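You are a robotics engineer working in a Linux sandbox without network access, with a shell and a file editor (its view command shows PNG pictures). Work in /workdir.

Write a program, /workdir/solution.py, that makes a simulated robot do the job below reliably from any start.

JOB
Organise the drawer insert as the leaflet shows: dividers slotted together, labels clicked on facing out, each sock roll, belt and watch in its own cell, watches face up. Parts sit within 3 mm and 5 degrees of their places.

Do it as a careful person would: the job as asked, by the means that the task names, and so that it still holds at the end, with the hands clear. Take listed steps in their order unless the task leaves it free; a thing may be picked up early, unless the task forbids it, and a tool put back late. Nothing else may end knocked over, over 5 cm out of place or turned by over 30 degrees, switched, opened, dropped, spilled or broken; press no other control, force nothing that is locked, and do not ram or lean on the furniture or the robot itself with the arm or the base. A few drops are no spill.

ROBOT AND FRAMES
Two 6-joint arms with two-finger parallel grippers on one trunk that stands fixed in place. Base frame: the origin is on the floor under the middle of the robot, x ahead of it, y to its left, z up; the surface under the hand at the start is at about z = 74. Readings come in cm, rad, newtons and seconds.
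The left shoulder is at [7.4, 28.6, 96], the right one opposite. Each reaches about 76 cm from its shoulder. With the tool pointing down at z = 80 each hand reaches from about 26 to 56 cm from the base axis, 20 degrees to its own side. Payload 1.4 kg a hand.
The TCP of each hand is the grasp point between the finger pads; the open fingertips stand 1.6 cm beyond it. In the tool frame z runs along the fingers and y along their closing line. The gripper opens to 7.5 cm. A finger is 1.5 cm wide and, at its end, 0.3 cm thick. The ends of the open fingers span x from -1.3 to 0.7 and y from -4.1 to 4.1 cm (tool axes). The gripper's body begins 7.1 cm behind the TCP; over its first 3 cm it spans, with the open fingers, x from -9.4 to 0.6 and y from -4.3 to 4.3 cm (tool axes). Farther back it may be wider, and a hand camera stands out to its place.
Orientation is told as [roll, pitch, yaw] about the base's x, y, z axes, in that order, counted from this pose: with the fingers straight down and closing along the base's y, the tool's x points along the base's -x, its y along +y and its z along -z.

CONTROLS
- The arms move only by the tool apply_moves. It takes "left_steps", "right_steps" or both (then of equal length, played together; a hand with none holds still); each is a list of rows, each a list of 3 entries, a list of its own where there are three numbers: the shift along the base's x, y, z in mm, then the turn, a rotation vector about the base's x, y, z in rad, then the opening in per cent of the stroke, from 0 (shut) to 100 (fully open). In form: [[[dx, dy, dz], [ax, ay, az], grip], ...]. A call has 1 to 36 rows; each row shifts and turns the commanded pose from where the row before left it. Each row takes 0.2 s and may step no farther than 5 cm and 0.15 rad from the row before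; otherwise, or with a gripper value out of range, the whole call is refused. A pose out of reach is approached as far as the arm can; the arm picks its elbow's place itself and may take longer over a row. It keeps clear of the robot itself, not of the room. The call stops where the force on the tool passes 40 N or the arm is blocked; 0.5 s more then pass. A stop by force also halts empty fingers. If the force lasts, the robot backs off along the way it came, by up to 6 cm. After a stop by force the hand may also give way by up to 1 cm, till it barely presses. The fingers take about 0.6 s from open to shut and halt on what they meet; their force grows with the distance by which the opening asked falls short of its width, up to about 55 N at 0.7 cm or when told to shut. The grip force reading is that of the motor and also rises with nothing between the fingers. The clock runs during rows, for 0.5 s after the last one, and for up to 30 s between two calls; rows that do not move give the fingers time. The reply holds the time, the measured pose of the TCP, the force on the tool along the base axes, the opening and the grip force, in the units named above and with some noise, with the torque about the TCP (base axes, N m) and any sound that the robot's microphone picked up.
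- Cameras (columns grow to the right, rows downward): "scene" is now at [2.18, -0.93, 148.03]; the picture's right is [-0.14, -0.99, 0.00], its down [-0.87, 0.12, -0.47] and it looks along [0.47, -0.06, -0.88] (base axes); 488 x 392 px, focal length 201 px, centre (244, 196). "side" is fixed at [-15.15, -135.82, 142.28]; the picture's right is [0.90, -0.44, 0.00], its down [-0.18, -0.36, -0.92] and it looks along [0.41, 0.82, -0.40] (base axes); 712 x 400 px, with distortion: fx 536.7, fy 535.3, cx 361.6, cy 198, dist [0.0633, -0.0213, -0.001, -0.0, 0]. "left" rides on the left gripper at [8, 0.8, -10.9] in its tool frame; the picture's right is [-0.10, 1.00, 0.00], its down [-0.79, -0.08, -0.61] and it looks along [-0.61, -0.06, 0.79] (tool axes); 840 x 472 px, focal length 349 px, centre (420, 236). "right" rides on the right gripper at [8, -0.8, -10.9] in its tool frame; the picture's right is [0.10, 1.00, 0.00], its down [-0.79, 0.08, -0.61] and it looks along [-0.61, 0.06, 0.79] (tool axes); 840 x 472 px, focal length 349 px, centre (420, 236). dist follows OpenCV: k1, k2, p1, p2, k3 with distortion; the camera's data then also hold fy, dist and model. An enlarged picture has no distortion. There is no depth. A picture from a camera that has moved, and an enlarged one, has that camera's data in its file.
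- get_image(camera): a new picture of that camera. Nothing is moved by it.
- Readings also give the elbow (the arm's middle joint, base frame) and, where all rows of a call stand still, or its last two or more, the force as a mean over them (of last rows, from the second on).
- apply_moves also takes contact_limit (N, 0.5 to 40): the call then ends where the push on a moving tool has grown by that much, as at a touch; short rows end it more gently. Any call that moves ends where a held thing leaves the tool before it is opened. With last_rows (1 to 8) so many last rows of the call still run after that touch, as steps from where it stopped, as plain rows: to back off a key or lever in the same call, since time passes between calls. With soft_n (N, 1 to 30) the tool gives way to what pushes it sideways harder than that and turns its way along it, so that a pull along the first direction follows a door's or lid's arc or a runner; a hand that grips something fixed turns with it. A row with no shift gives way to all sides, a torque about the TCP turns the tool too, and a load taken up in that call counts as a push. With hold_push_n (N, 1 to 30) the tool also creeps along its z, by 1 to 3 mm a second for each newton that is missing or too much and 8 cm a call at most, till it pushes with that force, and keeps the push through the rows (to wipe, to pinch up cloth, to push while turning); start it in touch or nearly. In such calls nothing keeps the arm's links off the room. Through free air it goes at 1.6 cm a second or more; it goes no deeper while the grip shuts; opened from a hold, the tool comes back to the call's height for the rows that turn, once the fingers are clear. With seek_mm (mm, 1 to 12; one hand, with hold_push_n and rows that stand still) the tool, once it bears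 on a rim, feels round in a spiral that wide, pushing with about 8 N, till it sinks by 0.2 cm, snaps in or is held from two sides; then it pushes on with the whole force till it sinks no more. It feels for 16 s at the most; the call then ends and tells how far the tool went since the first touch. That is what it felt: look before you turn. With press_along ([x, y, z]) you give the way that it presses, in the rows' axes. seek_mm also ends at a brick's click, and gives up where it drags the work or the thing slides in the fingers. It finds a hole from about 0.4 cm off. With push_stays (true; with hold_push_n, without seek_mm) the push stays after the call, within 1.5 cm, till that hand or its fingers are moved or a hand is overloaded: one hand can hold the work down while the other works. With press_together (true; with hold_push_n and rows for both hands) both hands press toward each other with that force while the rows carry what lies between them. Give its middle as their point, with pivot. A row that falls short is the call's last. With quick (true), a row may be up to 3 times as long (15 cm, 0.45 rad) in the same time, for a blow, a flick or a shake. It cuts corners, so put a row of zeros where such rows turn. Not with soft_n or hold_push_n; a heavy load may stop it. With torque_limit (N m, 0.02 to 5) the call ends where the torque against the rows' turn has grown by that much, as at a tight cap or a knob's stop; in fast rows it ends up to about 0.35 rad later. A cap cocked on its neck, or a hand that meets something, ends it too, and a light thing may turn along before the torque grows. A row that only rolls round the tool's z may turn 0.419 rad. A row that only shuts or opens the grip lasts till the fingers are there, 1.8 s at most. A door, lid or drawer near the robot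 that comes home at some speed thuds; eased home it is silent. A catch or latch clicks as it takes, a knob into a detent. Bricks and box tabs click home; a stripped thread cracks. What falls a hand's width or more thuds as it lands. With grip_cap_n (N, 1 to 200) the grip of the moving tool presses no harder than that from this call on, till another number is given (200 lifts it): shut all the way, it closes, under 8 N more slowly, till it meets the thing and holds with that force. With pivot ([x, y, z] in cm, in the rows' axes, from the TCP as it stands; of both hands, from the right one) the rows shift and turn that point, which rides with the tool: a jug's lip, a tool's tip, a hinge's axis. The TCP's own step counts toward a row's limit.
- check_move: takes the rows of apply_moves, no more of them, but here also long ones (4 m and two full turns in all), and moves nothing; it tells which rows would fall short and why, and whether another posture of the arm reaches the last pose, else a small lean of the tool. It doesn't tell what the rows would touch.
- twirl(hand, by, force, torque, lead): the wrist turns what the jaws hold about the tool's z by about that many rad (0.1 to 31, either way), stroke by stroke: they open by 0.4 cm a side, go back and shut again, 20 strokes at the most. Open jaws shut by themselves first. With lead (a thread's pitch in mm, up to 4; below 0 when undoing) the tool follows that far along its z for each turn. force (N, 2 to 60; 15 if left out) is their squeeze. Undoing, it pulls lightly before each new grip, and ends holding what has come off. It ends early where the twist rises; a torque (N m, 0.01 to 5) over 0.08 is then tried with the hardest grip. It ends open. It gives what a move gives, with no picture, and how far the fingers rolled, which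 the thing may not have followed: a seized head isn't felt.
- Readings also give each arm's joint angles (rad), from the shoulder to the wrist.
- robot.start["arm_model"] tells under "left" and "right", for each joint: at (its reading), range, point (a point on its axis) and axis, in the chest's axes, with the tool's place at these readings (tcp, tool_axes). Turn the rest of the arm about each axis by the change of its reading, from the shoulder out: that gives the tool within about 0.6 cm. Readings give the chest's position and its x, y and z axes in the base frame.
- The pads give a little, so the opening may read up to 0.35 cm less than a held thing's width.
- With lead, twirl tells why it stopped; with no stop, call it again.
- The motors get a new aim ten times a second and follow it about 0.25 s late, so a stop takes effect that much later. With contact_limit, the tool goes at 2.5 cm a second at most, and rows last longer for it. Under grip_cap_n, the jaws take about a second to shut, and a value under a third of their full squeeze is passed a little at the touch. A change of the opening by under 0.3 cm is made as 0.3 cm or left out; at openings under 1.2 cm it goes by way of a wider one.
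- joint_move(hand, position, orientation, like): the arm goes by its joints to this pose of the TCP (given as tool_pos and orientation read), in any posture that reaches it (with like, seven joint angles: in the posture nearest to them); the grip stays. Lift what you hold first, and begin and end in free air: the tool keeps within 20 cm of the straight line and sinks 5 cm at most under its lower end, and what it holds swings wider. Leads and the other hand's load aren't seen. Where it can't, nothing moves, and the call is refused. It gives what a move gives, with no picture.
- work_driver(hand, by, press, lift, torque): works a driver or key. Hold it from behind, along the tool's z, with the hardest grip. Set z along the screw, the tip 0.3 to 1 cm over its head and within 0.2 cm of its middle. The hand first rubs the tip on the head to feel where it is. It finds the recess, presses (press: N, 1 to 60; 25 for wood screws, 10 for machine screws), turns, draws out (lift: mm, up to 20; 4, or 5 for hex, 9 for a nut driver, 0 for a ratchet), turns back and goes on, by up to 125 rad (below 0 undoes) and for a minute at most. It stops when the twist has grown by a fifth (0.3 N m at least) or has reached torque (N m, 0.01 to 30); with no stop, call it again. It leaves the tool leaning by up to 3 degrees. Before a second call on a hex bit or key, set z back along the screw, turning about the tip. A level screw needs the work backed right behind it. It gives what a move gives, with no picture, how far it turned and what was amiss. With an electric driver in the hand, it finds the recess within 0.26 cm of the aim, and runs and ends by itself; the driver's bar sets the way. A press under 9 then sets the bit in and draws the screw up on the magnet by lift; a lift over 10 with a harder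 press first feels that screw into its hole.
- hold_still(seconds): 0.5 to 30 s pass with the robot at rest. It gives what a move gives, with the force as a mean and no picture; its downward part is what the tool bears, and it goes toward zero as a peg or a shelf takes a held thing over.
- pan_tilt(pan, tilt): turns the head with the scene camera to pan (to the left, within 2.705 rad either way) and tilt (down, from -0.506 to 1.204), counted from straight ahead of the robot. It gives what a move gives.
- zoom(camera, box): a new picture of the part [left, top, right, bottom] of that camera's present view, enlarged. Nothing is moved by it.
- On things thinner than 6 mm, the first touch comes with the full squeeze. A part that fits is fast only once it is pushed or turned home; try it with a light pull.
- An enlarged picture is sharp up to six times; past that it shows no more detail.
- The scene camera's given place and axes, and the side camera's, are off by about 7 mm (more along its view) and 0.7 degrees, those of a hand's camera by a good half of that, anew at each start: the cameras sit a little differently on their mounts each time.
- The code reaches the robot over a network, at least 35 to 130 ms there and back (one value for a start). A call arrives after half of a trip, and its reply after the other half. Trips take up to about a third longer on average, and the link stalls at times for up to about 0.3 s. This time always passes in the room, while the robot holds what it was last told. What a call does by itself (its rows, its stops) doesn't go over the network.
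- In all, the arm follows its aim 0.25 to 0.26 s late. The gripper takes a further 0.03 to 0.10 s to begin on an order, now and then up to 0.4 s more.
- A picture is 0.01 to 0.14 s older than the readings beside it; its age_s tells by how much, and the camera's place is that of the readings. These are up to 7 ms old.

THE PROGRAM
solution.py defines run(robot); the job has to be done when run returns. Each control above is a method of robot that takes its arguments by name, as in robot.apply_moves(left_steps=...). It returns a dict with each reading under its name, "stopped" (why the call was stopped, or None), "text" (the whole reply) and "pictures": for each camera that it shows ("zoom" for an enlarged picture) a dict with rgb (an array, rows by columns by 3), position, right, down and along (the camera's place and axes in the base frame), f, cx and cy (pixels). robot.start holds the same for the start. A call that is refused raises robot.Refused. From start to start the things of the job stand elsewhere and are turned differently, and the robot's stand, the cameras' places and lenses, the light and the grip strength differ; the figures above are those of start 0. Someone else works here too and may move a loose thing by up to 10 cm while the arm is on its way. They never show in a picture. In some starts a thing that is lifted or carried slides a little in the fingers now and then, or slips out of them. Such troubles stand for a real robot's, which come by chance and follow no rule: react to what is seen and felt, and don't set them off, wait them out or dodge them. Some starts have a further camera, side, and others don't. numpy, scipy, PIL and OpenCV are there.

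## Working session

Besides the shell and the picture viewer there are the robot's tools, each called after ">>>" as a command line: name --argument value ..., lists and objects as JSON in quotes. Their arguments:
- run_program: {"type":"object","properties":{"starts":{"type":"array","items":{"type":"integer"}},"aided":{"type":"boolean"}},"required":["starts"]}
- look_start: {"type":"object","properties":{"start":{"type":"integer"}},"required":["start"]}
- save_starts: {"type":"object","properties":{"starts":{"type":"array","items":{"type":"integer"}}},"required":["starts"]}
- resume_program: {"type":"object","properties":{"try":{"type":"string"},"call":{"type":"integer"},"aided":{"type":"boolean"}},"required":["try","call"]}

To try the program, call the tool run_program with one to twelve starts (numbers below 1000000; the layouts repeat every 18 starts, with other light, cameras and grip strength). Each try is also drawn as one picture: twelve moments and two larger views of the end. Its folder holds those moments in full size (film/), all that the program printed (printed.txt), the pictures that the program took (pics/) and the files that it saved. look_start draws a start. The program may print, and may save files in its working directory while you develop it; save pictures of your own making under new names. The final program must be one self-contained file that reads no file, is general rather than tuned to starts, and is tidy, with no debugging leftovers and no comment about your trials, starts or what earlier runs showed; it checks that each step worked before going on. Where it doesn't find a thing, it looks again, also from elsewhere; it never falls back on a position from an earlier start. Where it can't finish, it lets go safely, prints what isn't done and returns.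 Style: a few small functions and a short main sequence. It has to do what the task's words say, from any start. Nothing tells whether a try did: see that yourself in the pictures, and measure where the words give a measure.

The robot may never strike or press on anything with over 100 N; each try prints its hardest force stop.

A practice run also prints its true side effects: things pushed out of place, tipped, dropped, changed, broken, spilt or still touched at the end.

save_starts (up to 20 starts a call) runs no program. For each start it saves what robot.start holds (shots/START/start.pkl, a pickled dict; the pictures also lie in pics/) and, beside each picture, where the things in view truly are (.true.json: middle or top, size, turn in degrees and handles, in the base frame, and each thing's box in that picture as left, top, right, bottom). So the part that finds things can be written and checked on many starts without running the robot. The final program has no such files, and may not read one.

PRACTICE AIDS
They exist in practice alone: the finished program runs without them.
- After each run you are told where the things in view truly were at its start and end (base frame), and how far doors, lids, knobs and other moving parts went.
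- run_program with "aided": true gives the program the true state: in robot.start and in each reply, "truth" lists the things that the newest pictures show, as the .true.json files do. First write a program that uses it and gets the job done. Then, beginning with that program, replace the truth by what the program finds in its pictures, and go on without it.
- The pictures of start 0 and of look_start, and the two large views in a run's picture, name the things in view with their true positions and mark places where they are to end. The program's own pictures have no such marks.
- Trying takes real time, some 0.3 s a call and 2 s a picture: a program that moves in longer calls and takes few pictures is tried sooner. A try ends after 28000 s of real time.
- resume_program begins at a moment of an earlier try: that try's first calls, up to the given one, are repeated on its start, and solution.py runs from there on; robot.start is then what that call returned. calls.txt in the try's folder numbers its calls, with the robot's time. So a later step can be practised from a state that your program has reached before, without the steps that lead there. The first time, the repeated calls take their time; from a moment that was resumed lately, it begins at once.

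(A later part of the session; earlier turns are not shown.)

```bash
cd /workdir && wc -l src/* && cat src/a_head.py src/b_models.py
```

```text
  134 src/a_head.py
  136 src/b_models.py
  193 src/c_vision.py
  154 src/c_vision2.py
  123 src/d_arm.py
  172 src/e_motion.py
  184 src/f_bench.py
  195 src/g_carry.py
   76 src/h_dividers.py
  110 src/i_labels.py
   94 src/j_items.py
   36 src/z_main.py
 1607 total
"""Organises the drawer insert: dividers, labels, socks, belts and watches, as its leaflet shows.

Lengths are in cm. The world frame has its origin in the middle of the insert's underside, x toward
the insert's back wall, y to the left and z up. Things are modelled as unions of convex solids and
found by fitting these models to pictures; the same fits calibrate both arms while they work.
"""
import contextlib
import functools
import itertools
from collections import namedtuple

import cv2
import numpy as np
from scipy.optimize import least_squares, linear_sum_assignment
from scipy.spatial import ConvexHull
from scipy.spatial.transform import Rotation

DEG = np.pi / 180
RNG = np.random.default_rng(0)


class Trouble(Exception):
    """A step did not work out."""


# ---------------------------------------------------------------- geometry

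def rx(a):
    c, s = np.cos(a), np.sin(a)
    return np.array([[1, 0, 0], [0, c, -s], [0, s, c]])


def ry(a):
    c, s = np.cos(a), np.sin(a)
    return np.array([[c, 0, s], [0, 1, 0], [-s, 0, c]])


def rz(a):
    c, s = np.cos(a), np.sin(a)
    return np.array([[c, -s, 0], [s, c, 0], [0, 0, 1]])


def frame(R=np.eye(3), p=(0, 0, 0)):
    T = np.eye(4)
    T[:3, :3], T[:3, 3] = R, p
    return T


def shift(x=0.0, y=0.0, z=0.0):
    return frame(p=(x, y, z))


def inv(T):
    return frame(T[:3, :3].T, -T[:3, :3].T @ T[:3, 3])


def apply(T, points):
    return np.asarray(points, float) @ T[:3, :3].T + T[:3, 3]


def nudge(T, x, centre=None):
    """T shifted by x[:3] and turned by the rotation vector x[3:] about a centre (or its origin)."""
    centre = T[:3, 3] if centre is None else centre
    R = cv2.Rodrigues(np.array(x[3:], float))[0]
    return frame(R @ T[:3, :3], R @ (T[:3, 3] - centre) + centre + x[:3])


def gap(A, B):
    """The shift and the turn that nudge A onto B."""
    return np.r_[B[:3, 3] - A[:3, 3], Rotation.from_matrix(B[:3, :3] @ A[:3, :3].T).as_rotvec()]


def norm(v):
    return np.linalg.norm(v, axis=-1)


def spread(shifts, turns, axes=np.eye(3)):
    """The uncertainty of a pose, from standard deviations (cm, degrees) along the given axes."""
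    return np.kron(np.eye(2), axes) * np.r_[np.ones(3) * shifts, np.ones(3) * turns * DEG]


def box(xs, ys, zs):
    return np.array(list(itertools.product(xs, ys, zs)), float)


def prism(outline, span, axis):
    """The corners of a flat outline drawn out along one axis."""
    return np.vstack([np.insert(np.array(outline, float), axis, s, axis=1) for s in span])


class Shape:
    """A union of convex solids, each given as (corners, rough colour)."""

    def __init__(self, solids, step=0.4):
        self.solids, faces, points, dirs, sharp = solids, [], [], [], []
        for corners, _ in solids:
            hull = ConvexHull(corners)
            faces.append(np.unique(hull.equations.round(5) + 0.0, axis=0))
            for i, k in itertools.product(range(hull.nsimplex), range(3)):
                j = hull.neighbors[i, k]
                flatness = hull.equations[i, :3] @ hull.equations[j, :3]
                if i < j and flatness < 0.999:
                    a, b = corners[np.delete(hull.simplices[i], k)]
                    n = int(np.ceil(norm(b - a) / step))
                    points.append(a + np.outer((np.arange(n) + 0.5) / n, b - a))
                    dirs.append(np.tile((b - a) / norm(b - a), (n, 1)))
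                    sharp += [flatness < 0.55] * n
        self.faces = [f.astype(np.float32) for f in faces]
        self.points, self.dirs, self.sharp = np.vstack(points), np.vstack(dirs), np.array(sharp)
        self.low = np.array([c.min(0) for c, _ in solids])
        self.high = np.array([c.max(0) for c, _ in solids])
        self.corners = np.vstack([c for c, _ in solids])


class Thing:
    """A shape at a pose in the world."""

    def __init__(self, shape, T=np.eye(4), name=''):
        self.shape, self.T, self.name = shape, T, name

    def middle(self):
        return apply(self.T, (self.shape.low.min(0) + self.shape.high.max(0)) / 2)

    def distance(self, points, cap=2.0):
        """How far each point lies outside this thing (below 0: inside), up to cap."""
        local = apply(inv(self.T), points)
        d = np.full(len(local), cap)
        near = (self.shape.low < local.max(0) + cap) & (self.shape.high > local.min(0) - cap)
        for k in np.flatnonzero(near.all(1)):
            faces = self.shape.faces[k]
            d = np.minimum(d, (faces[:, :3] @ local.T + faces[:, 3:]).max(0))
        return d


# ---------------------------------------------------------------- the things of the job

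TABLE_Z, FLOOR_Z, RIM_Z = -0.8, 0.8, 6.0
WHITE, FELT, MAT, WOOD = (242, 248, 254), (165, 165, 163), (64, 73, 89), (138, 111, 79)
BEECH, WALNUT, SHADE, BLACK = (200, 168, 122), (115, 72, 50), (90, 90, 90), (0, 0, 0)
CUSHION = (195, 186, 174)
RACK_Y, LONG_X, SHORT_Y = (20.5, 24.3, 28.1, 31.9, 35.7), (4, -4), (-7.5, 0, 7.5)


def finger(side):
    """One finger, with its inner face at y = 0: a thin blade and the wedge behind it."""
    tip = box((-0.72, 0.46), (0, 0.29 * side), (1.52,))
    waist = box((-2.93, 0.54), (0.02 * side, 0.74 * side), (-1.22,))
    root = box((-5.9, 0.54), (0.06 * side, 2.46 * side), (-5.3,))
    return Shape([(np.vstack([tip, waist]), BLACK), (np.vstack([waist, root]), BLACK)], 0.25)


FINGERS = finger(-1), finger(1)
WRIST_PARTS = Shape([(box((-8, -0.8), (-3.6, 3.6), (-21, -8.8)), BLACK),
                     (box((-0.8, 9.8), (-2.1, 2.1), (-12.8, -9.8)), BLACK)], 0.8)
GUARD = Shape([(box((-17, 15), (-13, 13), (-30, 9)), BLACK)], 3)      # room left around an idle hand
BACKDROP = Shape([(box((-9, 3), (-9, 9), (1.6, 1.61)), WHITE)], 50)


@functools.lru_cache(None)
def palm(half):
    return Shape([(np.vstack([box((-6.2, 1.1), (-half, half), (-5.0,)),
                              box((-9.4, 1.1), (-half, half), (-6.4, -8.8))]), BLACK)], 0.8)


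def hand_parts(T, width):
    """Both fingers and the palm, which the fingers' carriers widen as they open."""
    return [Thing(FINGERS[0], T @ shift(y=-width / 2)), Thing(FINGERS[1], T @ shift(y=width / 2)),
            Thing(palm(max(4.4, round(width) / 2 + 2.6)), T)]


def insert_solids():
    solids = [(box((-12.5, 12.5), (-15.5, 15.5), (0, FLOOR_Z)), FELT)]
    for s in (-1, 1):
        solids += [(box((12 * s, 13 * s), (-16, 16), (0, RIM_Z)), WHITE),
                   (box((-13, 13), (15 * s, 16 * s), (0, RIM_Z)), WHITE)]
        for half, deep, top, colour in ((0.65, 0.6, 4.4, WHITE), (0.24, 0.61, 4.0, SHADE)):
            solids += [(box((12 * s, (12 - deep) * s), (y - half, y + half), (1, top)), colour)
                       for y in SHORT_Y]
            solids += [(box((x - half, x + half), (15 * s, (15 - deep) * s), (1, top)), colour)
                       for x in LONG_X]
    return solids


def rack_solids():
    """The mat with the blocks that hold the dividers and the stands for the labels."""
    solids = [(box((-17.5, 24), (-56, 56), (TABLE_Z - 0.01, TABLE_Z)), WOOD),
              (box((-15.05, 19), (-44.05, 44.05), (TABLE_Z, -0.01)), BEECH),
              (box((-14.72, 18.67), (-43.72, 43.72), (-0.1, 0)), MAT)]
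    solids += [(box((x - 0.45, x + 0.45), (38.9, 43.5), (0, 2.4)), BEECH) for x in (-8, 2, 12)]
    for y, s, t in itertools.product(RACK_Y, (-1, 1), (-1, 1)):
        x = 2 + s * (11 if y < 26 else 8.5)
        solids.append((box((x - 0.78, x + 0.78), (y + 0.3 * t, y + 0.87 * t), (0, 1.4)), BEECH))
    return solids


KIT = Shape(insert_solids() + rack_solids())


def divider_shape(half, notches, up, colour):
    """A divider along x: a bar, and the teeth between the notches on its upper or lower side."""
    cuts = np.r_[-half, np.ravel([(x - 0.25, x + 0.25) for x in notches]), half].reshape(-1, 2)
    return Shape([(box((-half, half), (-0.2, 0.2), (0, -2 * up)), colour)]
                 + [(box(xs, (-0.2, 0.2), (0, 2 * up)), colour) for xs in cuts])


LONG = divider_shape(14.95, SHORT_Y, 1, WALNUT)
SHORT = divider_shape(11.95, sorted(LONG_X), -1, BEECH)
BEYOND = Thing(Shape([(box((24, 60), (-70, 70), (TABLE_Z, 9)), BLACK),
                      (box((28, 60), (-70, 0), (TABLE_Z, 35)), BLACK)], 3))
UNSEEN = Thing(Shape([(box((-17, 22), (-52, -17), (0, 4.8)), BLACK)], 3))   # where the items lie about
PLATFORM = Shape([(box((-30, 15.3), (-47, 47), (78, 85.4)), (42, 43, 46))], 1.5)


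def label_shape(colour):
    """A label as it sits on the front wall: the web on top, the long leg with the text outside."""
    legs = [[(0.84 * s, 0), (0.54 * s, 0), (0.54 * s, 0.45 - h), (0.74 * s, -h), (0.84 * s, -h)]
            for s, h in ((-1, 2.0), (1, 1.1))]
    return Shape([(box((-0.84, 0.84), (-2.2, 2.2), (0, 0.5)), colour)]
                 + [(prism(leg, (-2.2, 2.2), 1), colour) for leg in legs], 0.2)


def rounded(a, b, power, count=16):
    """The outline of an oval with these half axes, the squarer the higher the power."""
    t = (np.arange(count) + 0.5) * 2 * np.pi / count
    r = (abs(np.cos(t)) ** power + abs(np.sin(t)) ** power) ** (-1 / power)
    return np.c_[a * r * np.cos(t), b * r * np.sin(t)]


def disc(radius, zs):
    return prism(rounded(radius, radius, 2), zs, 2)


def pillow(section, height, ends):
    """A body along y, made of a section scaled by k at y and at -y for each (k, y) in ends."""
    return np.vstack([prism(section * k + (0, height), (-y, y), 1) for k, y in ends])


def sock_shape(colour):
    """A sock roll on the ground, with its axis along y."""
    return Shape([(pillow(rounded(2.42, 2.38, 3.1), 2.4, ((1, 2.4), (0.88, 2.66))), colour)], 0.5)


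def belt_shape(top, side):
    return Shape([(disc(2.69, (0, 2.95)), side), (disc(2.69, (2.95, 3)), top),
                  (disc(0.62, (2.9, 3.01)), np.multiply(side, 0.3))], 0.5)


def watch_shape(colour):
    """A watch on its cushion, with the strap along x."""
    section = rounded(2.12, 1.9, 3.5, 12)
    return Shape([(pillow(section, 1.9, ((1, 2.0), (0.68, 2.6))), CUSHION),
                  (pillow(section, 2.0, ((1.04, 0.48),)), colour),
                  (disc(1.78, (3.85, 4.43)), colour), (disc(1.43, (4.3, 4.45)), WHITE)], 0.5)


LABELS = {'pink label': (label_shape((225, 138, 170)), 7.5),
          'green label': (label_shape((86, 150, 106)), -3.75),
          'yellow label': (label_shape((228, 200, 80)), -11.25)}
ITEMS = {'white sock': (sock_shape((285, 290, 297)), (8, 11.25)),
         'grey sock': (sock_shape((180, 186, 194)), (0, 11.25)),
         'black sock': (sock_shape((29, 30, 32)), (-8, 11.25)),
         'pink sock': (sock_shape((275, 57, 175)), (8, 3.75)),
         'teal sock': (sock_shape((75, 172, 159)), (0, 3.75)),
         'red sock': (sock_shape((126, 32, 43)), (-8, 3.75)),
         'black belt': (belt_shape((46, 46, 45), (24, 23, 22)), (8, -3.75)),
         'brown belt': (belt_shape((138, 92, 70), (85, 50, 34)), (0, -3.75)),
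         'cream belt': (belt_shape((265, 258, 232), (170, 160, 142)), (-8, -3.75)),
         'gold watch': (watch_shape((175, 140, 62)), (8, -11.25)),
         'blue watch': (watch_shape((70, 112, 190)), (0, -11.25)),
         'red watch': (watch_shape((175, 68, 66)), (-8, -11.25))}
```

```bash
cd /workdir && cat src/c_vision.py src/c_vision2.py
```

```text
# ---------------------------------------------------------------- fitting models to pictures

class View:
    """A picture and the pose of its camera (x right, y down, z along the view)."""

    def __init__(self, picture, T):
        self.T, self.f = T, picture['f']
        self.centre = np.array([picture['cx'], picture['cy']]) - 0.5
        self.image = cv2.GaussianBlur(picture['rgb'].astype(np.float32), (0, 0), 0.7)
        self.size = np.array(self.image.shape[1::-1])
        self.cover = []

    def pixel(self, points):
        q = (points - self.T[:3, 3]) @ self.T[:3, :3]
        return self.centre + self.f * q[..., :2] / np.maximum(q[..., 2:], 0.01)

    def ray(self, uv):
        return np.insert((uv - self.centre) / self.f, 2, 1, axis=-1) @ self.T[:3, :3].T

    def on_level(self, uv, z):
        ray = self.ray(uv)
        return self.T[:3, 3] + ray * (z - self.T[2, 3]) / ray[..., 2:]

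    def shows(self, uv, margin=3):
        return ((uv > margin) & (uv < self.size - 1 - margin)).all(-1)


def camera_pose(picture):
    axes = np.column_stack([picture['right'], picture['down'], picture['along']])
    return frame(Rotation.from_matrix(axes).as_matrix(), picture['position'])


def sample(image, uv):
    """The image's values at an array of pixel positions."""
    flat = uv.reshape(-1, 2).astype(np.float32)
    grid = np.resize(flat, (len(flat) // 1024 + 1, 1024, 2))
    out = cv2.remap(image, grid, None, cv2.INTER_LINEAR, borderMode=cv2.BORDER_REPLICATE)
    return out.reshape(grid.size // 2, -1)[:len(flat)].reshape(uv.shape[:-1] + image.shape[2:])


def cast(view, things, uv, cover=True):
    """For each pixel the depth, the expected log colour and the index of the thing it shows."""
    depth, colour, index = np.full(len(uv), np.inf), np.zeros((len(uv), 3)), np.full(len(uv), -1)
    rays = view.ray(uv)
    for i, thing in enumerate(things + view.cover * cover):
        eye = apply(inv(thing.T), view.T[:3, 3]).astype(np.float32)
        local = (rays @ thing.T[:3, :3]).T.astype(np.float32)
        for faces, (corners, paint) in zip(thing.shape.faces, thing.shape.solids):
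            outline = view.pixel(apply(thing.T, corners))
            low, high = outline.min(0), outline.max(0)
            if (high < 0).any() or (low > view.size).any():
                continue
            k = np.flatnonzero((uv[:, 0] >= low[0]) & (uv[:, 0] <= high[0])
                               & (uv[:, 1] >= low[1]) & (uv[:, 1] <= high[1]))
            slope = faces[:, :3] @ local[:, k] + 1e-12
            t = -(faces[:, :3] @ eye + faces[:, 3])[:, None] / slope
            entry = np.where(slope < 0, t, -np.inf)
            near = entry.max(0)
            hit = (near > 0) & (near < np.where(slope > 0, t, np.inf).min(0)) & (near < depth[k])
            up = faces[entry[:, hit].argmax(0), :3] @ thing.T[2, :3]
            k = k[hit]
            depth[k], index[k] = near[hit], i
            colour[k] = np.outer(0.58 + 0.42 * np.maximum(up, -0.3), paint)
    return depth, np.log(colour + 12), index


def expected_edges(view, movers, others, most=900):
    """Visible edge points of the movers, with their normals in the picture and their contrasts."""
    points = np.vstack([apply(t.T, t.shape.points) for t in movers])
    dirs = np.vstack([t.shape.dirs @ t.T[:3, :3].T for t in movers])
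    sharp = np.concatenate([t.shape.sharp for t in movers])
    keep = np.flatnonzero(view.shows(view.pixel(points)))
    keep = RNG.permutation(keep)[:4 * most]
    depth = (points[keep] - view.T[:3, 3]) @ view.T[:3, 2]
    keep = keep[cast(view, movers + others, view.pixel(points[keep]))[0] > depth - 0.04]
    points, uv = points[keep], view.pixel(points[keep])
    along = view.pixel(points + 0.01 * dirs[keep]) - uv
    normal = along[:, ::-1] * [1, -1] / (norm(along)[:, None] + 1e-9)
    _, colour, index = cast(view, movers + others, np.vstack([uv + 1.2 * normal, uv - 1.2 * normal]))
    contrast, (near, far) = colour[:len(uv)] - colour[len(uv):], index.reshape(2, -1)
    real = (sharp[keep] | (near != far)) & (near >= 0) & (far >= 0)
    keep = np.flatnonzero(real & (norm(contrast) > 0.3))[:most]
    return points[keep], normal[keep], contrast[keep] / norm(contrast[keep])[:, None]


def measure_edges(view, points, normal, contrast, reach):
    """Where the picture has such an edge within reach pixels of each point, and how clearly."""
    uv, steps = view.pixel(points), np.arange(-reach - 1.5, reach + 1.6, 0.5)
    line = uv[:, None] + steps[:, None] * normal[:, None]
    side = normal[:, None, ::-1] * [1, -1]
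    profile = sum(sample(view.image, line + s * side) for s in (-1.3, 0, 1.3)) / 3
    level = cv2.blur(profile, (9, 1)) if len(uv) else profile
    slope = ((profile[:, 2:] - profile[:, :-2]) / (level.mean(1, keepdims=True) + 12)
             * contrast[:, None]).sum(2)
    peak = (slope[:, 1:-1] >= slope[:, :-2]) & (slope[:, 1:-1] > slope[:, 2:])
    score = peak * np.sqrt(slope[:, 1:-1].clip(0, 0.5)) * np.exp(-(steps[2:-2] / reach) ** 2)
    i, k = np.arange(len(uv)), score.argmax(1) + 1
    a, b, c = slope[i, k - 1], slope[i, k], slope[i, k + 1]
    offset = steps[k + 1] + 0.25 * np.clip((a - c) / np.minimum(a - 2 * b + c, -1e-6), -1, 1)
    return uv + offset[:, None] * normal, np.clip((b - 0.025) / 0.07, 0, 1) * (score.max(1) > 0)


def pixel_rates(view, points, normal, centre):
    """How fast each point moves along its normal in the picture as its thing is nudged."""
    q = (points - view.T[:3, 3]) @ view.T[:3, :3]
    g = np.c_[normal, -(normal * q[:, :2]).sum(1) / q[:, 2]] * view.f / q[:, 2:]
    g = g @ view.T[:3, :3].T
    return np.c_[g, np.cross(points - centre, g)]


def fit(views, movers, others, doubt, centre=None):
    """Moves things as one body, within the doubt, till their edges meet those in the pictures.

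    Returns the share of the expected edges that were found, and the information on the pose.
    """
    start = [t.T for t in movers]
    centre = start[0][:3, 3] if centre is None else centre
    x, share, info = np.zeros(6), 0.0, np.zeros((6, 6))
    for stage in (2.5, 1.2, 0.5, 0.0):
        seen = []
        for view in views:
            points, normal, contrast = expected_edges(view, movers, others)
            if len(points) > 5:
                blur = np.median(norm(pixel_rates(view, points, normal, centre) @ doubt))
                reach = round(np.clip(stage * blur, 2, 2 + 4 * stage))
                seen.append((view, apply(start[0] @ inv(movers[0].T), points), normal, reach,
                             *measure_edges(view, points, normal, contrast, reach)))
        if not seen:
            break
        for _ in range(4):
            move = nudge(np.eye(4), doubt @ x, centre)
            info, pull, found = np.zeros((6, 6)), np.zeros(6), []
            for view, points, normal, reach, edge, clear in seen:
                points = apply(move, points)
                miss = ((edge - view.pixel(points)) * normal).sum(1)
                J = pixel_rates(view, points, normal, apply(move, centre))
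                w = clear / (1 + (miss / (0.3 * reach)) ** 2) * min(1, 60 / len(miss)) / 0.4 ** 2
                info, pull = info + (J.T * w) @ J, pull + J.T @ (w * miss)
                found.append(clear * (abs(miss) < 1.2))
            x += np.linalg.solve(doubt.T @ info @ doubt + np.eye(6), doubt.T @ pull - x)
        share = np.concatenate(found).mean()
        for thing, T in zip(movers, start):
            thing.T = nudge(T, doubt @ x, centre)
    return share, info


def anneal(score, size, count=500, rounds=8):
    """The vector, of about unit spread, with the best score; score rates many at once."""
    X = RNG.normal(size=(4 * count, size))
    for k in range(rounds):
        best = X[np.argsort(0.0015 * (X ** 2).sum(1) - score(X))[:count // 20]]
        a, b, c = best[RNG.integers(len(best), size=(3, count))]
        X = np.vstack([best, a + 0.5 * (b - c) + RNG.normal(size=a.shape) * 0.3 * 0.65 ** k])
    return best[0]


def match(views, movers, others, doubt, centre):
    """Moves things as one body, from far off, till their edges lie near those in the pictures."""
    for flank, part in ((9, 1.0), (4, 0.3)):
        seen = [(view, np.log(cv2.GaussianBlur(view.image, (0, 0), flank / 2) + 12),
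                 *expected_edges(view, movers, others, 300 // len(views))) for view in views]
        seen = [entry for entry in seen if len(entry[2]) >= 20]
        if not seen:
            return

        def score(X):
            x, steps = X @ doubt.T * part, []
            R = Rotation.from_rotvec(x[:, 3:]).as_matrix().transpose(0, 2, 1)
            for view, image, points, normal, contrast in seen:
                uv = view.pixel((points - centre) @ R + centre + x[:, None, :3])
                step = sample(image, uv + flank / 2 * normal) - sample(image, uv - flank / 2 * normal)
                steps.append(np.einsum('ijk,jk->ij', step, contrast))
            return np.tanh(np.hstack(steps) / 0.4).mean(1)

        x = doubt @ anneal(score, 6) * part
        for thing in movers:
            thing.T = nudge(thing.T, x, centre)


def search(view, movers, others, doubt, centre, enough=0.75, tries=4):
    """Like fit, for things that may be far from where they are thought to be."""
    start, results = [t.T for t in movers], []
    while len(results) < tries and not any(r[0] > enough for r in results):
        for thing, T in zip(movers, start):
            thing.T = T
        match([view], movers, others, doubt, centre)
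        results.append((*fit([view], movers, others, doubt, centre), [t.T for t in movers]))
    share, info, poses = max(results, key=lambda r: r[0])
    for thing, T in zip(movers, poses):
        thing.T = T
    return share, info


# ---------------------------------------------------------------- finding things by their colours

def tones(colour):
    """Log brightness, log red over green and log blue over green."""
    return np.log(np.add(colour, 12.0)) @ np.array([[1, 3, 0], [1, -3, -3], [1, 0, 3]]) / 3


def mesh(xs, ys):
    return np.stack(np.meshgrid(xs, ys), -1).reshape(-1, 2).astype(float)


def balance(view, things):
    """Gives a view its tones, in a light set by mat, table and felt, and what it would show if bare."""
    uv = mesh(*[np.arange(0, n, 4) for n in view.size])
    depth, colour, index = cast(view, things, uv)
    paint = np.exp(colour) - 12
    plain = np.min([norm(paint - c) for c in (MAT, WOOD, FELT)], 0) < 1
    image = view.image + 0.014 * (view.image - 185).clip(0) ** 2      # undoes the highlights' fading
    gain = np.median(paint[plain] / (sample(image, uv[plain]) + 1), 0) if plain.sum() > 30 else 1
    view.tones = tones(np.minimum(image * gain, 330)).astype(np.float32)
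    known = np.c_[tones(paint), np.minimum(depth, 200)]
    view.known = known.reshape(-1, (view.size[0] + 3) // 4, 4).astype(np.float32)
    return view


def unlike(found, expected, shading):
    """How badly tones go with the expected ones, whose brightness is only known so well."""
    miss = found - expected
    return np.minimum((miss[..., 0] / shading) ** 2 + (miss[..., 1:] ** 2).sum(-1)
                      / (0.09 + 0.2 * norm(expected[..., 1:])) ** 2, 9)


def ground(xy):
    """The height of what a thing stands on at these places."""
    x, y = np.moveaxis(np.asarray(xy)[..., :2], -1, 0)
    return np.where((abs(x) < 12) & (abs(y) < 15), FLOOR_Z,
                    np.where((abs(x - 2) < 17.2) & (abs(y) < 44.2), 0, TABLE_Z))


def likeness(view, shape, R, spots):
    """How much more a view looks like this shape than bare at each spot, and how much it sees of it."""
    middle = np.median(spots, 0)
    thing = Thing(shape, frame(R, middle))
    outline = view.pixel(apply(thing.T, shape.corners))
    low, high = outline.min(0), outline.max(0)
    if not view.shows(outline).any() or norm(high - low) > view.size[0]:
        return np.zeros((2, len(spots)))
    uv = mesh(*np.linspace(1.15 * low - 0.15 * high, 1.15 * high - 0.15 * low, 19).T)
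    depth, colour, index = cast(view, [thing], uv, cover=False)
    inside = index == 0
    depth[~inside] = np.median(depth[inside])
    points = view.T[:3, 3] + view.ray(uv) * depth[:, None] - middle
    expected = tones(np.exp(colour[inside]) - 12)
    uv, depth = view.pixel(spots[:, None] + points), depth + ((spots - middle) @ view.T[:3, 2])[:, None]
    found, known = sample(view.tones, uv), sample(view.known, uv / 4)
    bare = np.minimum(unlike(found, known[..., :3] - (0.15, 0, 0), 0.45), 5)
    for colour in (MAT, WOOD):
        bare = np.minimum(bare, unlike(found, tones(colour) - (0.15, 0, 0), 0.45) + 2)
    seen = (depth < known[..., 3] + 0.5) & view.shows(uv, 0)
    shading = np.where(points[inside, 2] > shape.high[:, 2].max() - 0.9, 0.22, 0.55)
    own = (bare[:, inside] - unlike(found[:, inside], expected, shading)) * seen[:, inside]
    spill = (bare[:, ~inside] - unlike(found[:, ~inside], np.median(expected, 0), 0.4)).clip(0)
    return np.array([own.sum(1) - 0.7 * (spill * seen[:, ~inside]).sum(1),
                     seen[:, inside].sum(1)]) / inside.sum()


def item_poses(views, name, xy, turns):
    """The likeness of an item at these places, which lie close together, in its best turn; and that."""
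    spots = np.c_[xy, ground(xy)]
    yaws = np.arange(1 if 'belt' in name else turns) * np.pi / turns
    sums = np.array([sum(likeness(view, ITEMS[name][0], rz(yaw), spots) for view in views) for yaw in yaws])
    scores = (sums[:, 0] - 0.3) / (sums[:, 1] + 0.15)
    return scores.max(0), yaws[scores.argmax(0)]


def refine_item(views, name, xy, reach):
    """The best pose of an item within reach of a place, and its likeness."""
    for radius, turns in ((reach, 6), (reach / 3, 18)):
        spots = xy + mesh(*[np.linspace(-radius, radius, 7)] * 2)
        scores, yaws = item_poses(views, name, spots, turns)
        best = scores.argmax()
        xy = spots[best]
    return frame(rz(yaws[best]), np.r_[xy, ground(xy)]), scores[best]


def find_items(views, names, xy):
    """Poses and likenesses of the named items among these places, no two in one place."""
    tiles = np.unique(xy // 11, axis=0, return_inverse=True)[1].ravel()
    scores, spots = np.full(len(xy), -9.0), []
    for name, k in itertools.product(names, np.unique(tiles)):
        scores[tiles == k] = np.maximum(scores[tiles == k], item_poses(views, name, xy[tiles == k], 1)[0])
    for _ in range(len(names) + 2):
        spots.append(xy[scores.argmax()])
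        scores[norm(xy - spots[-1]) < 4.4] = -9
    near = mesh(*[(-0.6, 0, 0.6)] * 2)
    table = np.array([[item_poses(views, name, p + near, 2)[0].max() for p in spots] for name in names])
    poses = {}
    for i, k in np.argwhere((table > table.max(0) - 2) & (table > -2) | (table == table.max(1)[:, None])):
        poses[i, k], table[i, k] = refine_item(views, names[i], spots[k], 0.9)
    chosen = zip(*linear_sum_assignment(table, maximize=True))
    log('ITEM TABLE', names, '\n', table.round(1), '\n', np.array(spots).round().T)
    return {names[i]: (poses[i, k], table[i, k]) for i, k in chosen if (i, k) in poses}


def label_blobs(view, name):
    """The patches of a label's colour that may be it: each one's area, place and pixels."""
    a, b = view.tones[..., 1], view.tones[..., 2]
    mask = {'pink label': (a + b > 0.25) & (a > 0.12) & (a < 1.0) & (b < 0.55) & (b > -0.03),
            'green label': (a + b < -0.3) & (a < -0.04) & (b < 0.3 * a),
            'yellow label': (b < -0.27 - 1.2 * a) & (b < -0.3) & (a > -0.08)}[name]
    mask = cv2.medianBlur(mask.astype(np.uint8), 3)
    count, index, stats, _ = cv2.connectedComponentsWithStats(cv2.dilate(mask, np.ones((3, 3))))
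    blobs = []
    for k in 1 + np.argsort(-stats[1:, cv2.CC_STAT_AREA])[:8]:
        uv = np.argwhere((index == k) & (mask > 0))[:, ::-1].astype(float)
        depth = np.median(sample(view.known, uv / 4)[:, 3]) - 1
        blobs.append((len(uv) * (depth / view.f) ** 2, view.T[:3, 3] + depth * view.ray(uv.mean(0)), uv))
    return [blob for blob in blobs if 1.5 < blob[0] < 28]


def fit_label(views, name, point, others, likely):
    """The pose of the label near a point, from its outlines in these views; and how well it fits."""
    ways = rounded(1, 1, 2, 24)
    shape, seen = LABELS[name][0], []
    for view in views:
        near = 4 * view.f / norm(point - view.T[:3, 3])
        blobs = [uv for *_, uv in label_blobs(view, name) if norm(uv.mean(0) - view.pixel(point)) < near]
        if blobs:
            seen.append((view, (np.vstack(blobs) @ ways.T).max(0) + 0.5))
    if len(seen) < 2:
        return None, 0.0
    corners = shape.corners[ConvexHull(shape.corners).vertices]

    def misses(x, T):
        points = apply(nudge(T, x), corners)
        over = np.concatenate([(view.pixel(points) @ ways.T).max(0) - far for view, far in seen])
        return np.where(over > 0, 0.6 * over, over)

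    guesses = []
    for R in Rotation.create_group('O').as_matrix():
        best = least_squares(misses, np.zeros(6), loss='soft_l1', max_nfev=20, args=[frame(R, point)])
        T = nudge(frame(R, point), best.x)
        if all(norm(gap(T, other)[3:]) > 0.3 for _, other, _ in guesses):
            guesses.append((best.cost, T, spread(0.08, 2)))
    guesses, results = sorted(guesses, key=lambda g: g[0])[:3], []
    if likely is not None:
        guesses.append((0.5 * guesses[0][0], likely, spread(0.2, 3)))
    for cost, T, doubt in guesses:
        label = Thing(shape, T)
        share = fit([view for view, _ in seen], [label], others, doubt)[0]
        results.append((share - 0.1 * np.log(cost + 10), share, label.T))
    log('   fit_label', [(round(float(a), 2), round(float(b), 2)) for a, b, _ in results])
    _, share, T = max(results, key=lambda r: r[0])
    return T, share
```

```bash
cd /workdir && cat src/d_arm.py src/e_motion.py
```

```text
# ---------------------------------------------------------------- the arms

DOWN = np.diag([-1.0, 1, -1])
UPPER_ARM, FOREARM, WRIST, HAND = 26.4, np.array([24.5, 0, 6]), 7.4, np.array([-4.4, 0, -16.63])
JOINT_LOW = np.array([-2.4, -1.2, 0.58, -1.46, -1.45, -1.97])
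JOINT_HIGH = np.array([2.4, 1.9, 2.9, 1.46, 1.45, 1.97])
TUCKED = np.array([0.1, 1.7, 1.1])       # shoulder, elbow and wrist that hold the hand high and near
STIFFNESS = np.array([80, 80, 80, 10, 10, 10])


def hand_pose(p, yaw=0.0, pitch=0.0, roll=0.0):
    """A pose of the hand; it points down at first, and a pitch leans it the way it faces."""
    return frame(rz(yaw) @ ry(-pitch) @ rx(roll) @ DOWN, p)


def chain(q):
    """The pose of the hand from the arm's foot, and a point on and the axis of each joint."""
    turned = rz(q[0])
    shoulder = 2 * turned[:, 0]
    elbow = shoulder + UPPER_ARM * (turned @ ry(q[1]))[:, 2]
    wrist = elbow + turned @ ry(q[1] + q[2] - np.pi / 2) @ FOREARM
    pitched = turned @ ry(q[1] + q[2] + q[3] - np.pi)
    knuckle = wrist - WRIST * pitched[:, 2]
    R = pitched @ rx(q[4]) @ rz(q[5])
    return (frame(R @ DOWN, knuckle + R @ HAND),
            np.array([0 * elbow, shoulder, elbow, wrist, knuckle, knuckle]),
            np.array([turned[:, 2], *[turned[:, 1]] * 3, pitched[:, 0], R[:, 2]]))


def angles_for(T):
    """The joint angles for a pose of the hand from the arm's foot; NaN where it is too far."""
    R = T[:3, :3] @ DOWN
    knuckle = T[:3, 3] - R @ HAND
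    turn = np.arctan2(knuckle[1], knuckle[0])
    M = rz(-turn) @ R
    pitch = np.arctan2(M[0, 2], M[2, 2])
    r = np.hypot(*knuckle[:2]) - 2 + WRIST * np.sin(pitch)
    z = knuckle[2] + WRIST * np.cos(pitch)
    length = np.hypot(FOREARM[0], FOREARM[2])
    cos = (r * r + z * z - UPPER_ARM ** 2 - length ** 2) / (2 * UPPER_ARM * length)
    bend = np.arccos(cos) if abs(cos) <= 1 else np.nan
    shoulder = np.arctan2(r, z) - np.arctan2(length * np.sin(bend), UPPER_ARM + length * cos)
    elbow = bend + np.arctan2(FOREARM[2], FOREARM[0])
    return np.array([turn, shoulder, elbow, np.pi + pitch - shoulder - elbow,
                     -np.arcsin(np.clip(M[1, 2], -1, 1)), np.arctan2(M[1, 0], M[1, 1])])


def weight_torques(q):
    """About what each joint bears of the arm's own weight (N m)."""
    T, points, axes = chain(q)
    middles = np.vstack([(points[:-1] + points[1:]) / 2, apply(T, [-3.5, 0, -9])])
    masses = np.triu(np.tile([0, 1.4, 1.0, 0.4, 0.4, 0.9], (6, 1)))
    lever = masses @ middles - masses.sum(1)[:, None] * points
    return 0.098 * (lever[:, 0] * axes[:, 1] - lever[:, 1] * axes[:, 0])


class Calibration:
    """Learns, picture by picture, where a hand and its camera truly are for the angles read."""
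    SIGMA = np.r_[[2.5 * DEG] * 6,                       # zero of each joint
                  [1.5] * 3, [1.5 * DEG] * 3,            # foot of the arm
                  [0.1] * 3, [0.45 * DEG] * 3,           # length of the hand, turn of its camera
                  np.array([0, .1, .1, .5, .5, .5]) * DEG + 1e-6,    # sag under weight
                  [0.12 * DEG] * 6]                      # play, by the way a joint last moved
    NOISE = spread(0.03, 0.08)

    def __init__(self, foot, mount):
        self.foot, self.mount = foot, mount
        self.x, self.cov, self.sightings = np.zeros(30), np.eye(30), []

    def hand(self, q, play, x=None):
        p = self.SIGMA * (self.x if x is None else x)
        true = q + p[:6] + p[18:24] * weight_torques(q) + p[24:] * play
        return nudge(self.foot, p[6:12]) @ chain(true)[0] @ shift(*p[12:15])

    def angles(self, T, play=0.0):
        p = self.SIGMA * self.x
        q = angles_for(inv(nudge(self.foot, p[6:12])) @ T @ shift(*-p[12:15])) - p[:6]
        return q - p[18:24] * weight_torques(q) - p[24:] * play

    def camera(self, q, play, x=None):
        x = self.x if x is None else x
        turn = nudge(np.eye(4), np.r_[0, 0, 0, (self.SIGMA * x)[15:18]])
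        return self.hand(q, play, x) @ turn @ self.mount

    def rates(self, q, play):
        T = self.camera(q, play)
        return np.array([gap(T, self.camera(q, play, self.x + d)) for d in np.eye(30) / 50]).T * 50

    def doubt(self, rates):
        return np.linalg.cholesky(rates @ self.cov @ rates.T + self.NOISE @ self.NOISE.T)

    def learn(self, q, play, rates, camera, info):
        info = np.linalg.solve(np.eye(6) + info @ self.NOISE @ self.NOISE.T, info)
        self.sightings.append((q, play, rates, camera, info))
        self.solve()

    def solve(self):
        for stage in range(3):
            total, pull = np.eye(30), -self.x
            for q, play, rates, camera, info in self.sightings:
                miss = gap(self.camera(q, play), camera)
                weight = info / (1 + (miss @ info @ miss / 25 if stage else 0))
                total, pull = total + rates.T @ weight @ rates, pull + rates.T @ weight @ miss
            self.cov = np.linalg.inv(total)
            self.x = self.x + self.cov @ pull


def read_pose(reading, side):
    """The pose of a hand in the robot's base frame, as its motors tell it."""
    R = Rotation.from_euler('xyz', reading[side + '_orientation']).as_matrix()
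    return frame(R @ DOWN, reading[side + '_tool_pos'])


FEET = {'left': shift(6, 30, 96), 'right': shift(6, -30, 96)}


def find_mount(pictures, mount, width):
    """Where a hand's camera truly sits on it, from the outline of the fingers in its pictures."""
    view = View(dict(pictures[0], rgb=np.mean([p['rgb'] for p in pictures], 0)), mount)
    *parts, body = hand_parts(np.eye(4), width)
    parts, view.cover = [Thing(BACKDROP)] + parts, [body]
    share, _ = search(view, parts, [], spread(0.5, 0.2), np.zeros(3), 0.9, 8)
    return inv(parts[0].T) @ view.T, share
# ---------------------------------------------------------------- moving an arm

def clearance(parts, obstacles, cap=2.0):
    """The least distance between two lists of things, up to cap."""
    points = np.vstack([apply(t.T, t.shape.points) for t in parts])
    low, high, least = points.min(0) - cap, points.max(0) + cap, cap
    for obstacle in obstacles:
        corners = apply(obstacle.T, obstacle.shape.corners)
        if (corners.min(0) < high).all() and (corners.max(0) > low).all():
            least = min(least, obstacle.distance(points, cap).min())
            edges = apply(obstacle.T, obstacle.shape.points)
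            edges = edges[((edges > low) & (edges < high)).all(1)]
            if len(edges):
                least = min(least, *[t.distance(edges, cap).min() for t in parts])
    return least


def raised(hand, height):
    """A hand's pose moved up, square to its closing line."""
    up = np.array([0, 0, 1]) - hand[2, 1] * hand[:3, 1]
    return shift(*up * height / norm(up)) @ hand


def eased(count):
    return (1 - np.cos(np.pi * np.arange(1, count + 1) / count)) / 2


class Arm:
    """Brings a hand to true poses in the world, against the friction in the arm's joints."""

    def __init__(self, robot, side):
        self.robot, self.side = robot, side
        mount = inv(read_pose(robot.start, side)) @ camera_pose(robot.start['pictures'][side])
        self.calibration = Calibration(FEET[side], mount)
        self.q = self.aim = angles_for(inv(FEET[side]) @ read_pose(robot.start, side))
        self.play, self.bias = np.zeros(6), np.zeros(6)
        self.drag = np.array([0.25, 0.8, 0.45, 0.55, 0.55, 0.4]) * DEG
        self.opening, self.held, self.hold, self.span = 7.5, None, None, 0.0
        self.heard, self.astray = '', False
        self.update(robot.start)

    def update(self, reply):
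        q = angles_for(inv(FEET[self.side]) @ read_pose(reply, self.side))
        self.play = np.clip(self.play + (q - self.q) / (0.15 * DEG), -1, 1)
        self.q, self.reply, self.width = q, reply, reply[self.side + '_width']
        self.T = self.calibration.hand(q, self.play)
        if self.held and self.width < 0.4 * self.span:
            self.held = None
        if self.held:
            self.held.T = self.T @ self.hold

    def parts(self, T=None, width=None):
        """The hand and what it holds, at a pose."""
        T = self.T if T is None else T
        parts = hand_parts(T, self.width if width is None else width) + [Thing(WRIST_PARTS, T)]
        return parts + ([Thing(self.held.shape, T @ self.hold)] if self.held else [])

    def outline(self):
        """All of the arm that can hide something from another camera."""
        joints = apply(self.calibration.foot, chain(self.q)[1][1:5])
        cube = box(*[(-4.5, 4.5)] * 3)
        links = Shape([(np.vstack([a + cube, b + cube]), BLACK) for a, b in zip(joints, joints[1:])], 50)
        return self.parts()[:4] + [Thing(links)]

    def room(self, T):
        """How far (rad) the joints would be from their limits at a pose; below 0: out of reach."""
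        q = self.calibration.angles(T)
        return np.nan_to_num(np.minimum(q - JOINT_LOW, JOINT_HIGH - q).min(), nan=-1.0)

    def send(self, aims, **options):
        """Commands these joint angles, one row each or more where the step is long."""
        rows, poses = [], [chain(aim)[0] for aim in [self.aim] + list(aims)]
        for A, B in zip(poses, poses[1:]):
            step = gap(A, B)
            n = int(max(norm(step[:3]) / 4.5, norm(step[3:]) / 0.14)) + 1
            rows += [[list(step[:3] * 10 / n), list(step[3:] / n), self.opening / 0.075]] * n
        self.aim, held = aims[-1], self.held
        for k in range(0, len(rows), 36):
            self.update(self.robot.apply_moves(**{self.side + '_steps': rows[k:k + 36]}, **options))
            self.heard += str(self.reply.get('heard', ''))
            faults = [text for key, text in self.reply.items()
                      if text and (key == 'stopped' or 'out of reach' in key)]
            if faults or held is not self.held:
                self.aim, self.astray = self.q + self.bias, True
                raise Trouble(f'the {self.side} arm stopped: {(faults + ["the grip is empty"])[0]}')

    def back_off(self, height=6.0):
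        """Lifts the hand from what it may touch; after a stop, it also sets the commanded pose anew."""
        for rise in (height, height / 2):
            if self.room(raised(self.T, rise)) > 0:
                self.slide(raised(self.T, rise), 1.0, not self.astray)
                break
        if self.astray:
            self.aim, self.astray = np.clip(self.q + self.bias, JOINT_LOW, JOINT_HIGH), False
            T = FEET[self.side] @ chain(self.aim)[0]
            angles = Rotation.from_matrix(T[:3, :3] @ DOWN).as_euler('xyz')
            self.update(self.robot.joint_move(hand=self.side, position=list(T[:3, 3]), orientation=list(angles),
                                              like=self.reply[self.side + '_joint angles']))

    def follow(self, path, free=True):
        """Moves through these joint angles, each aimed beyond by what its friction will take."""
        before, at, lead, way, aims = self.q, self.q, self.aim - self.q, np.zeros(6), []
        for q in path:
            moves = abs(q - at) > 0.07 * DEG
            way, at = np.where(moves, np.sign(q - at), way), np.where(moves, q, at)
            aims.append(at + np.where(way, self.bias + self.drag * way, lead))
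        self.send(aims + aims[-1:])
        if free:
            short = np.clip(at - self.q, -0.6 * DEG, 0.6 * DEG) * abs(way)
            stuck = abs(self.q - before) < 0.04 * DEG
            self.bias = self.bias + np.where(stuck, 0.07 * DEG * way, 0.25 * short)
            self.drag = np.maximum(self.drag + 0.08 * short * way, 0.1 * DEG)

    def slide(self, T, step=1.0, free=True):
        """Moves the hand in a straight line."""
        x = gap(self.T, T)
        count = int(1.6 * max(norm(x[:3]), 25 * norm(x[3:])) / step) + 1
        poses = [nudge(self.T, s * x) for s in eased(count)]
        if min(self.room(pose) for pose in poses) < -0.04:
            raise Trouble(f'a pose is out of reach of the {self.side} arm')
        way = np.sign(self.calibration.angles(T) - self.q)
        play = np.where(abs(self.calibration.angles(T) - self.q) > 0.3 * DEG, way, self.play)
        self.follow([self.calibration.angles(pose, play) for pose in poses], free)

    def settle(self, T, within=0.1, points=np.zeros((1, 3)), tries=8):
        """Slides to a pose and corrects till the given points of the hand are near their places."""
        for _ in range(tries):
            miss = norm(apply(self.T, points) - apply(T, points)).max()
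            if miss < within and norm(gap(self.T, T)[3:]) < 10 * DEG * within:
                break
            self.slide(T)

    def bear(self, T, force, point):
        """Aims at a pose and so far beyond it that the arm's soft joints push with this force (N)."""
        q = self.calibration.angles(T)
        hand, points, axes = chain(q)
        X = hand @ inv(T)
        torques = np.cross(axes, apply(X, point) - points) @ X[:3, :3] @ force / 100
        goal = q + self.bias + torques / STIFFNESS + self.drag * np.tanh(torques / STIFFNESS / DEG)
        self.send([self.aim + s * (goal - self.aim) for s in (0.25, 0.5, 0.75, 1, 1)])

    def relax(self):
        """Takes the strain off the joints where they stand."""
        self.bear(self.T, np.zeros(3), self.T[:3, 3])

    def swing(self, goal, obstacles, margin=1.5):
        """Moves by the joints to these angles, in an arc high or near enough to clear the obstacles."""
        def room(q):
            return clearance(self.parts(self.calibration.hand(q, 0)), obstacles, margin)

        needed = min(room(self.q), room(goal)) - 0.15
        for rise, tuck in ((0, 0), (0.1, 0), (0.2, 0), (0.35, 0), (0.1, 0.4), (0.2, 0.7), (0.5, 0), (0, 1),
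                           (0.35, 1)):
            s = eased(int(max(abs(goal - self.q).max(), 2 * rise + tuck) / 0.05) + 3)
            path, arc = self.q + np.outer(s, goal - self.q), 4 * s * (1 - s)
            path[:, 1:4] += tuck * arc[:, None] * (TUCKED - path[:, 1:4])
            path[:, 1] -= rise * np.sqrt(arc)
            if all(room(q) >= needed for q in path):
                return self.follow(path)
        raise Trouble(f'no free way for the {self.side} arm')

    def grip(self, opening, rows=3, **options):
        self.opening = float(np.clip(opening, 0, 7.5))
        self.send([self.aim] * rows, **options)

    def take(self, thing):
        self.held, self.hold = thing, inv(self.T) @ thing.T

    def let_go(self, extra=0.9):
        self.held = None
        self.grip(max(self.width, self.span) + extra)
        self.back_off()
```

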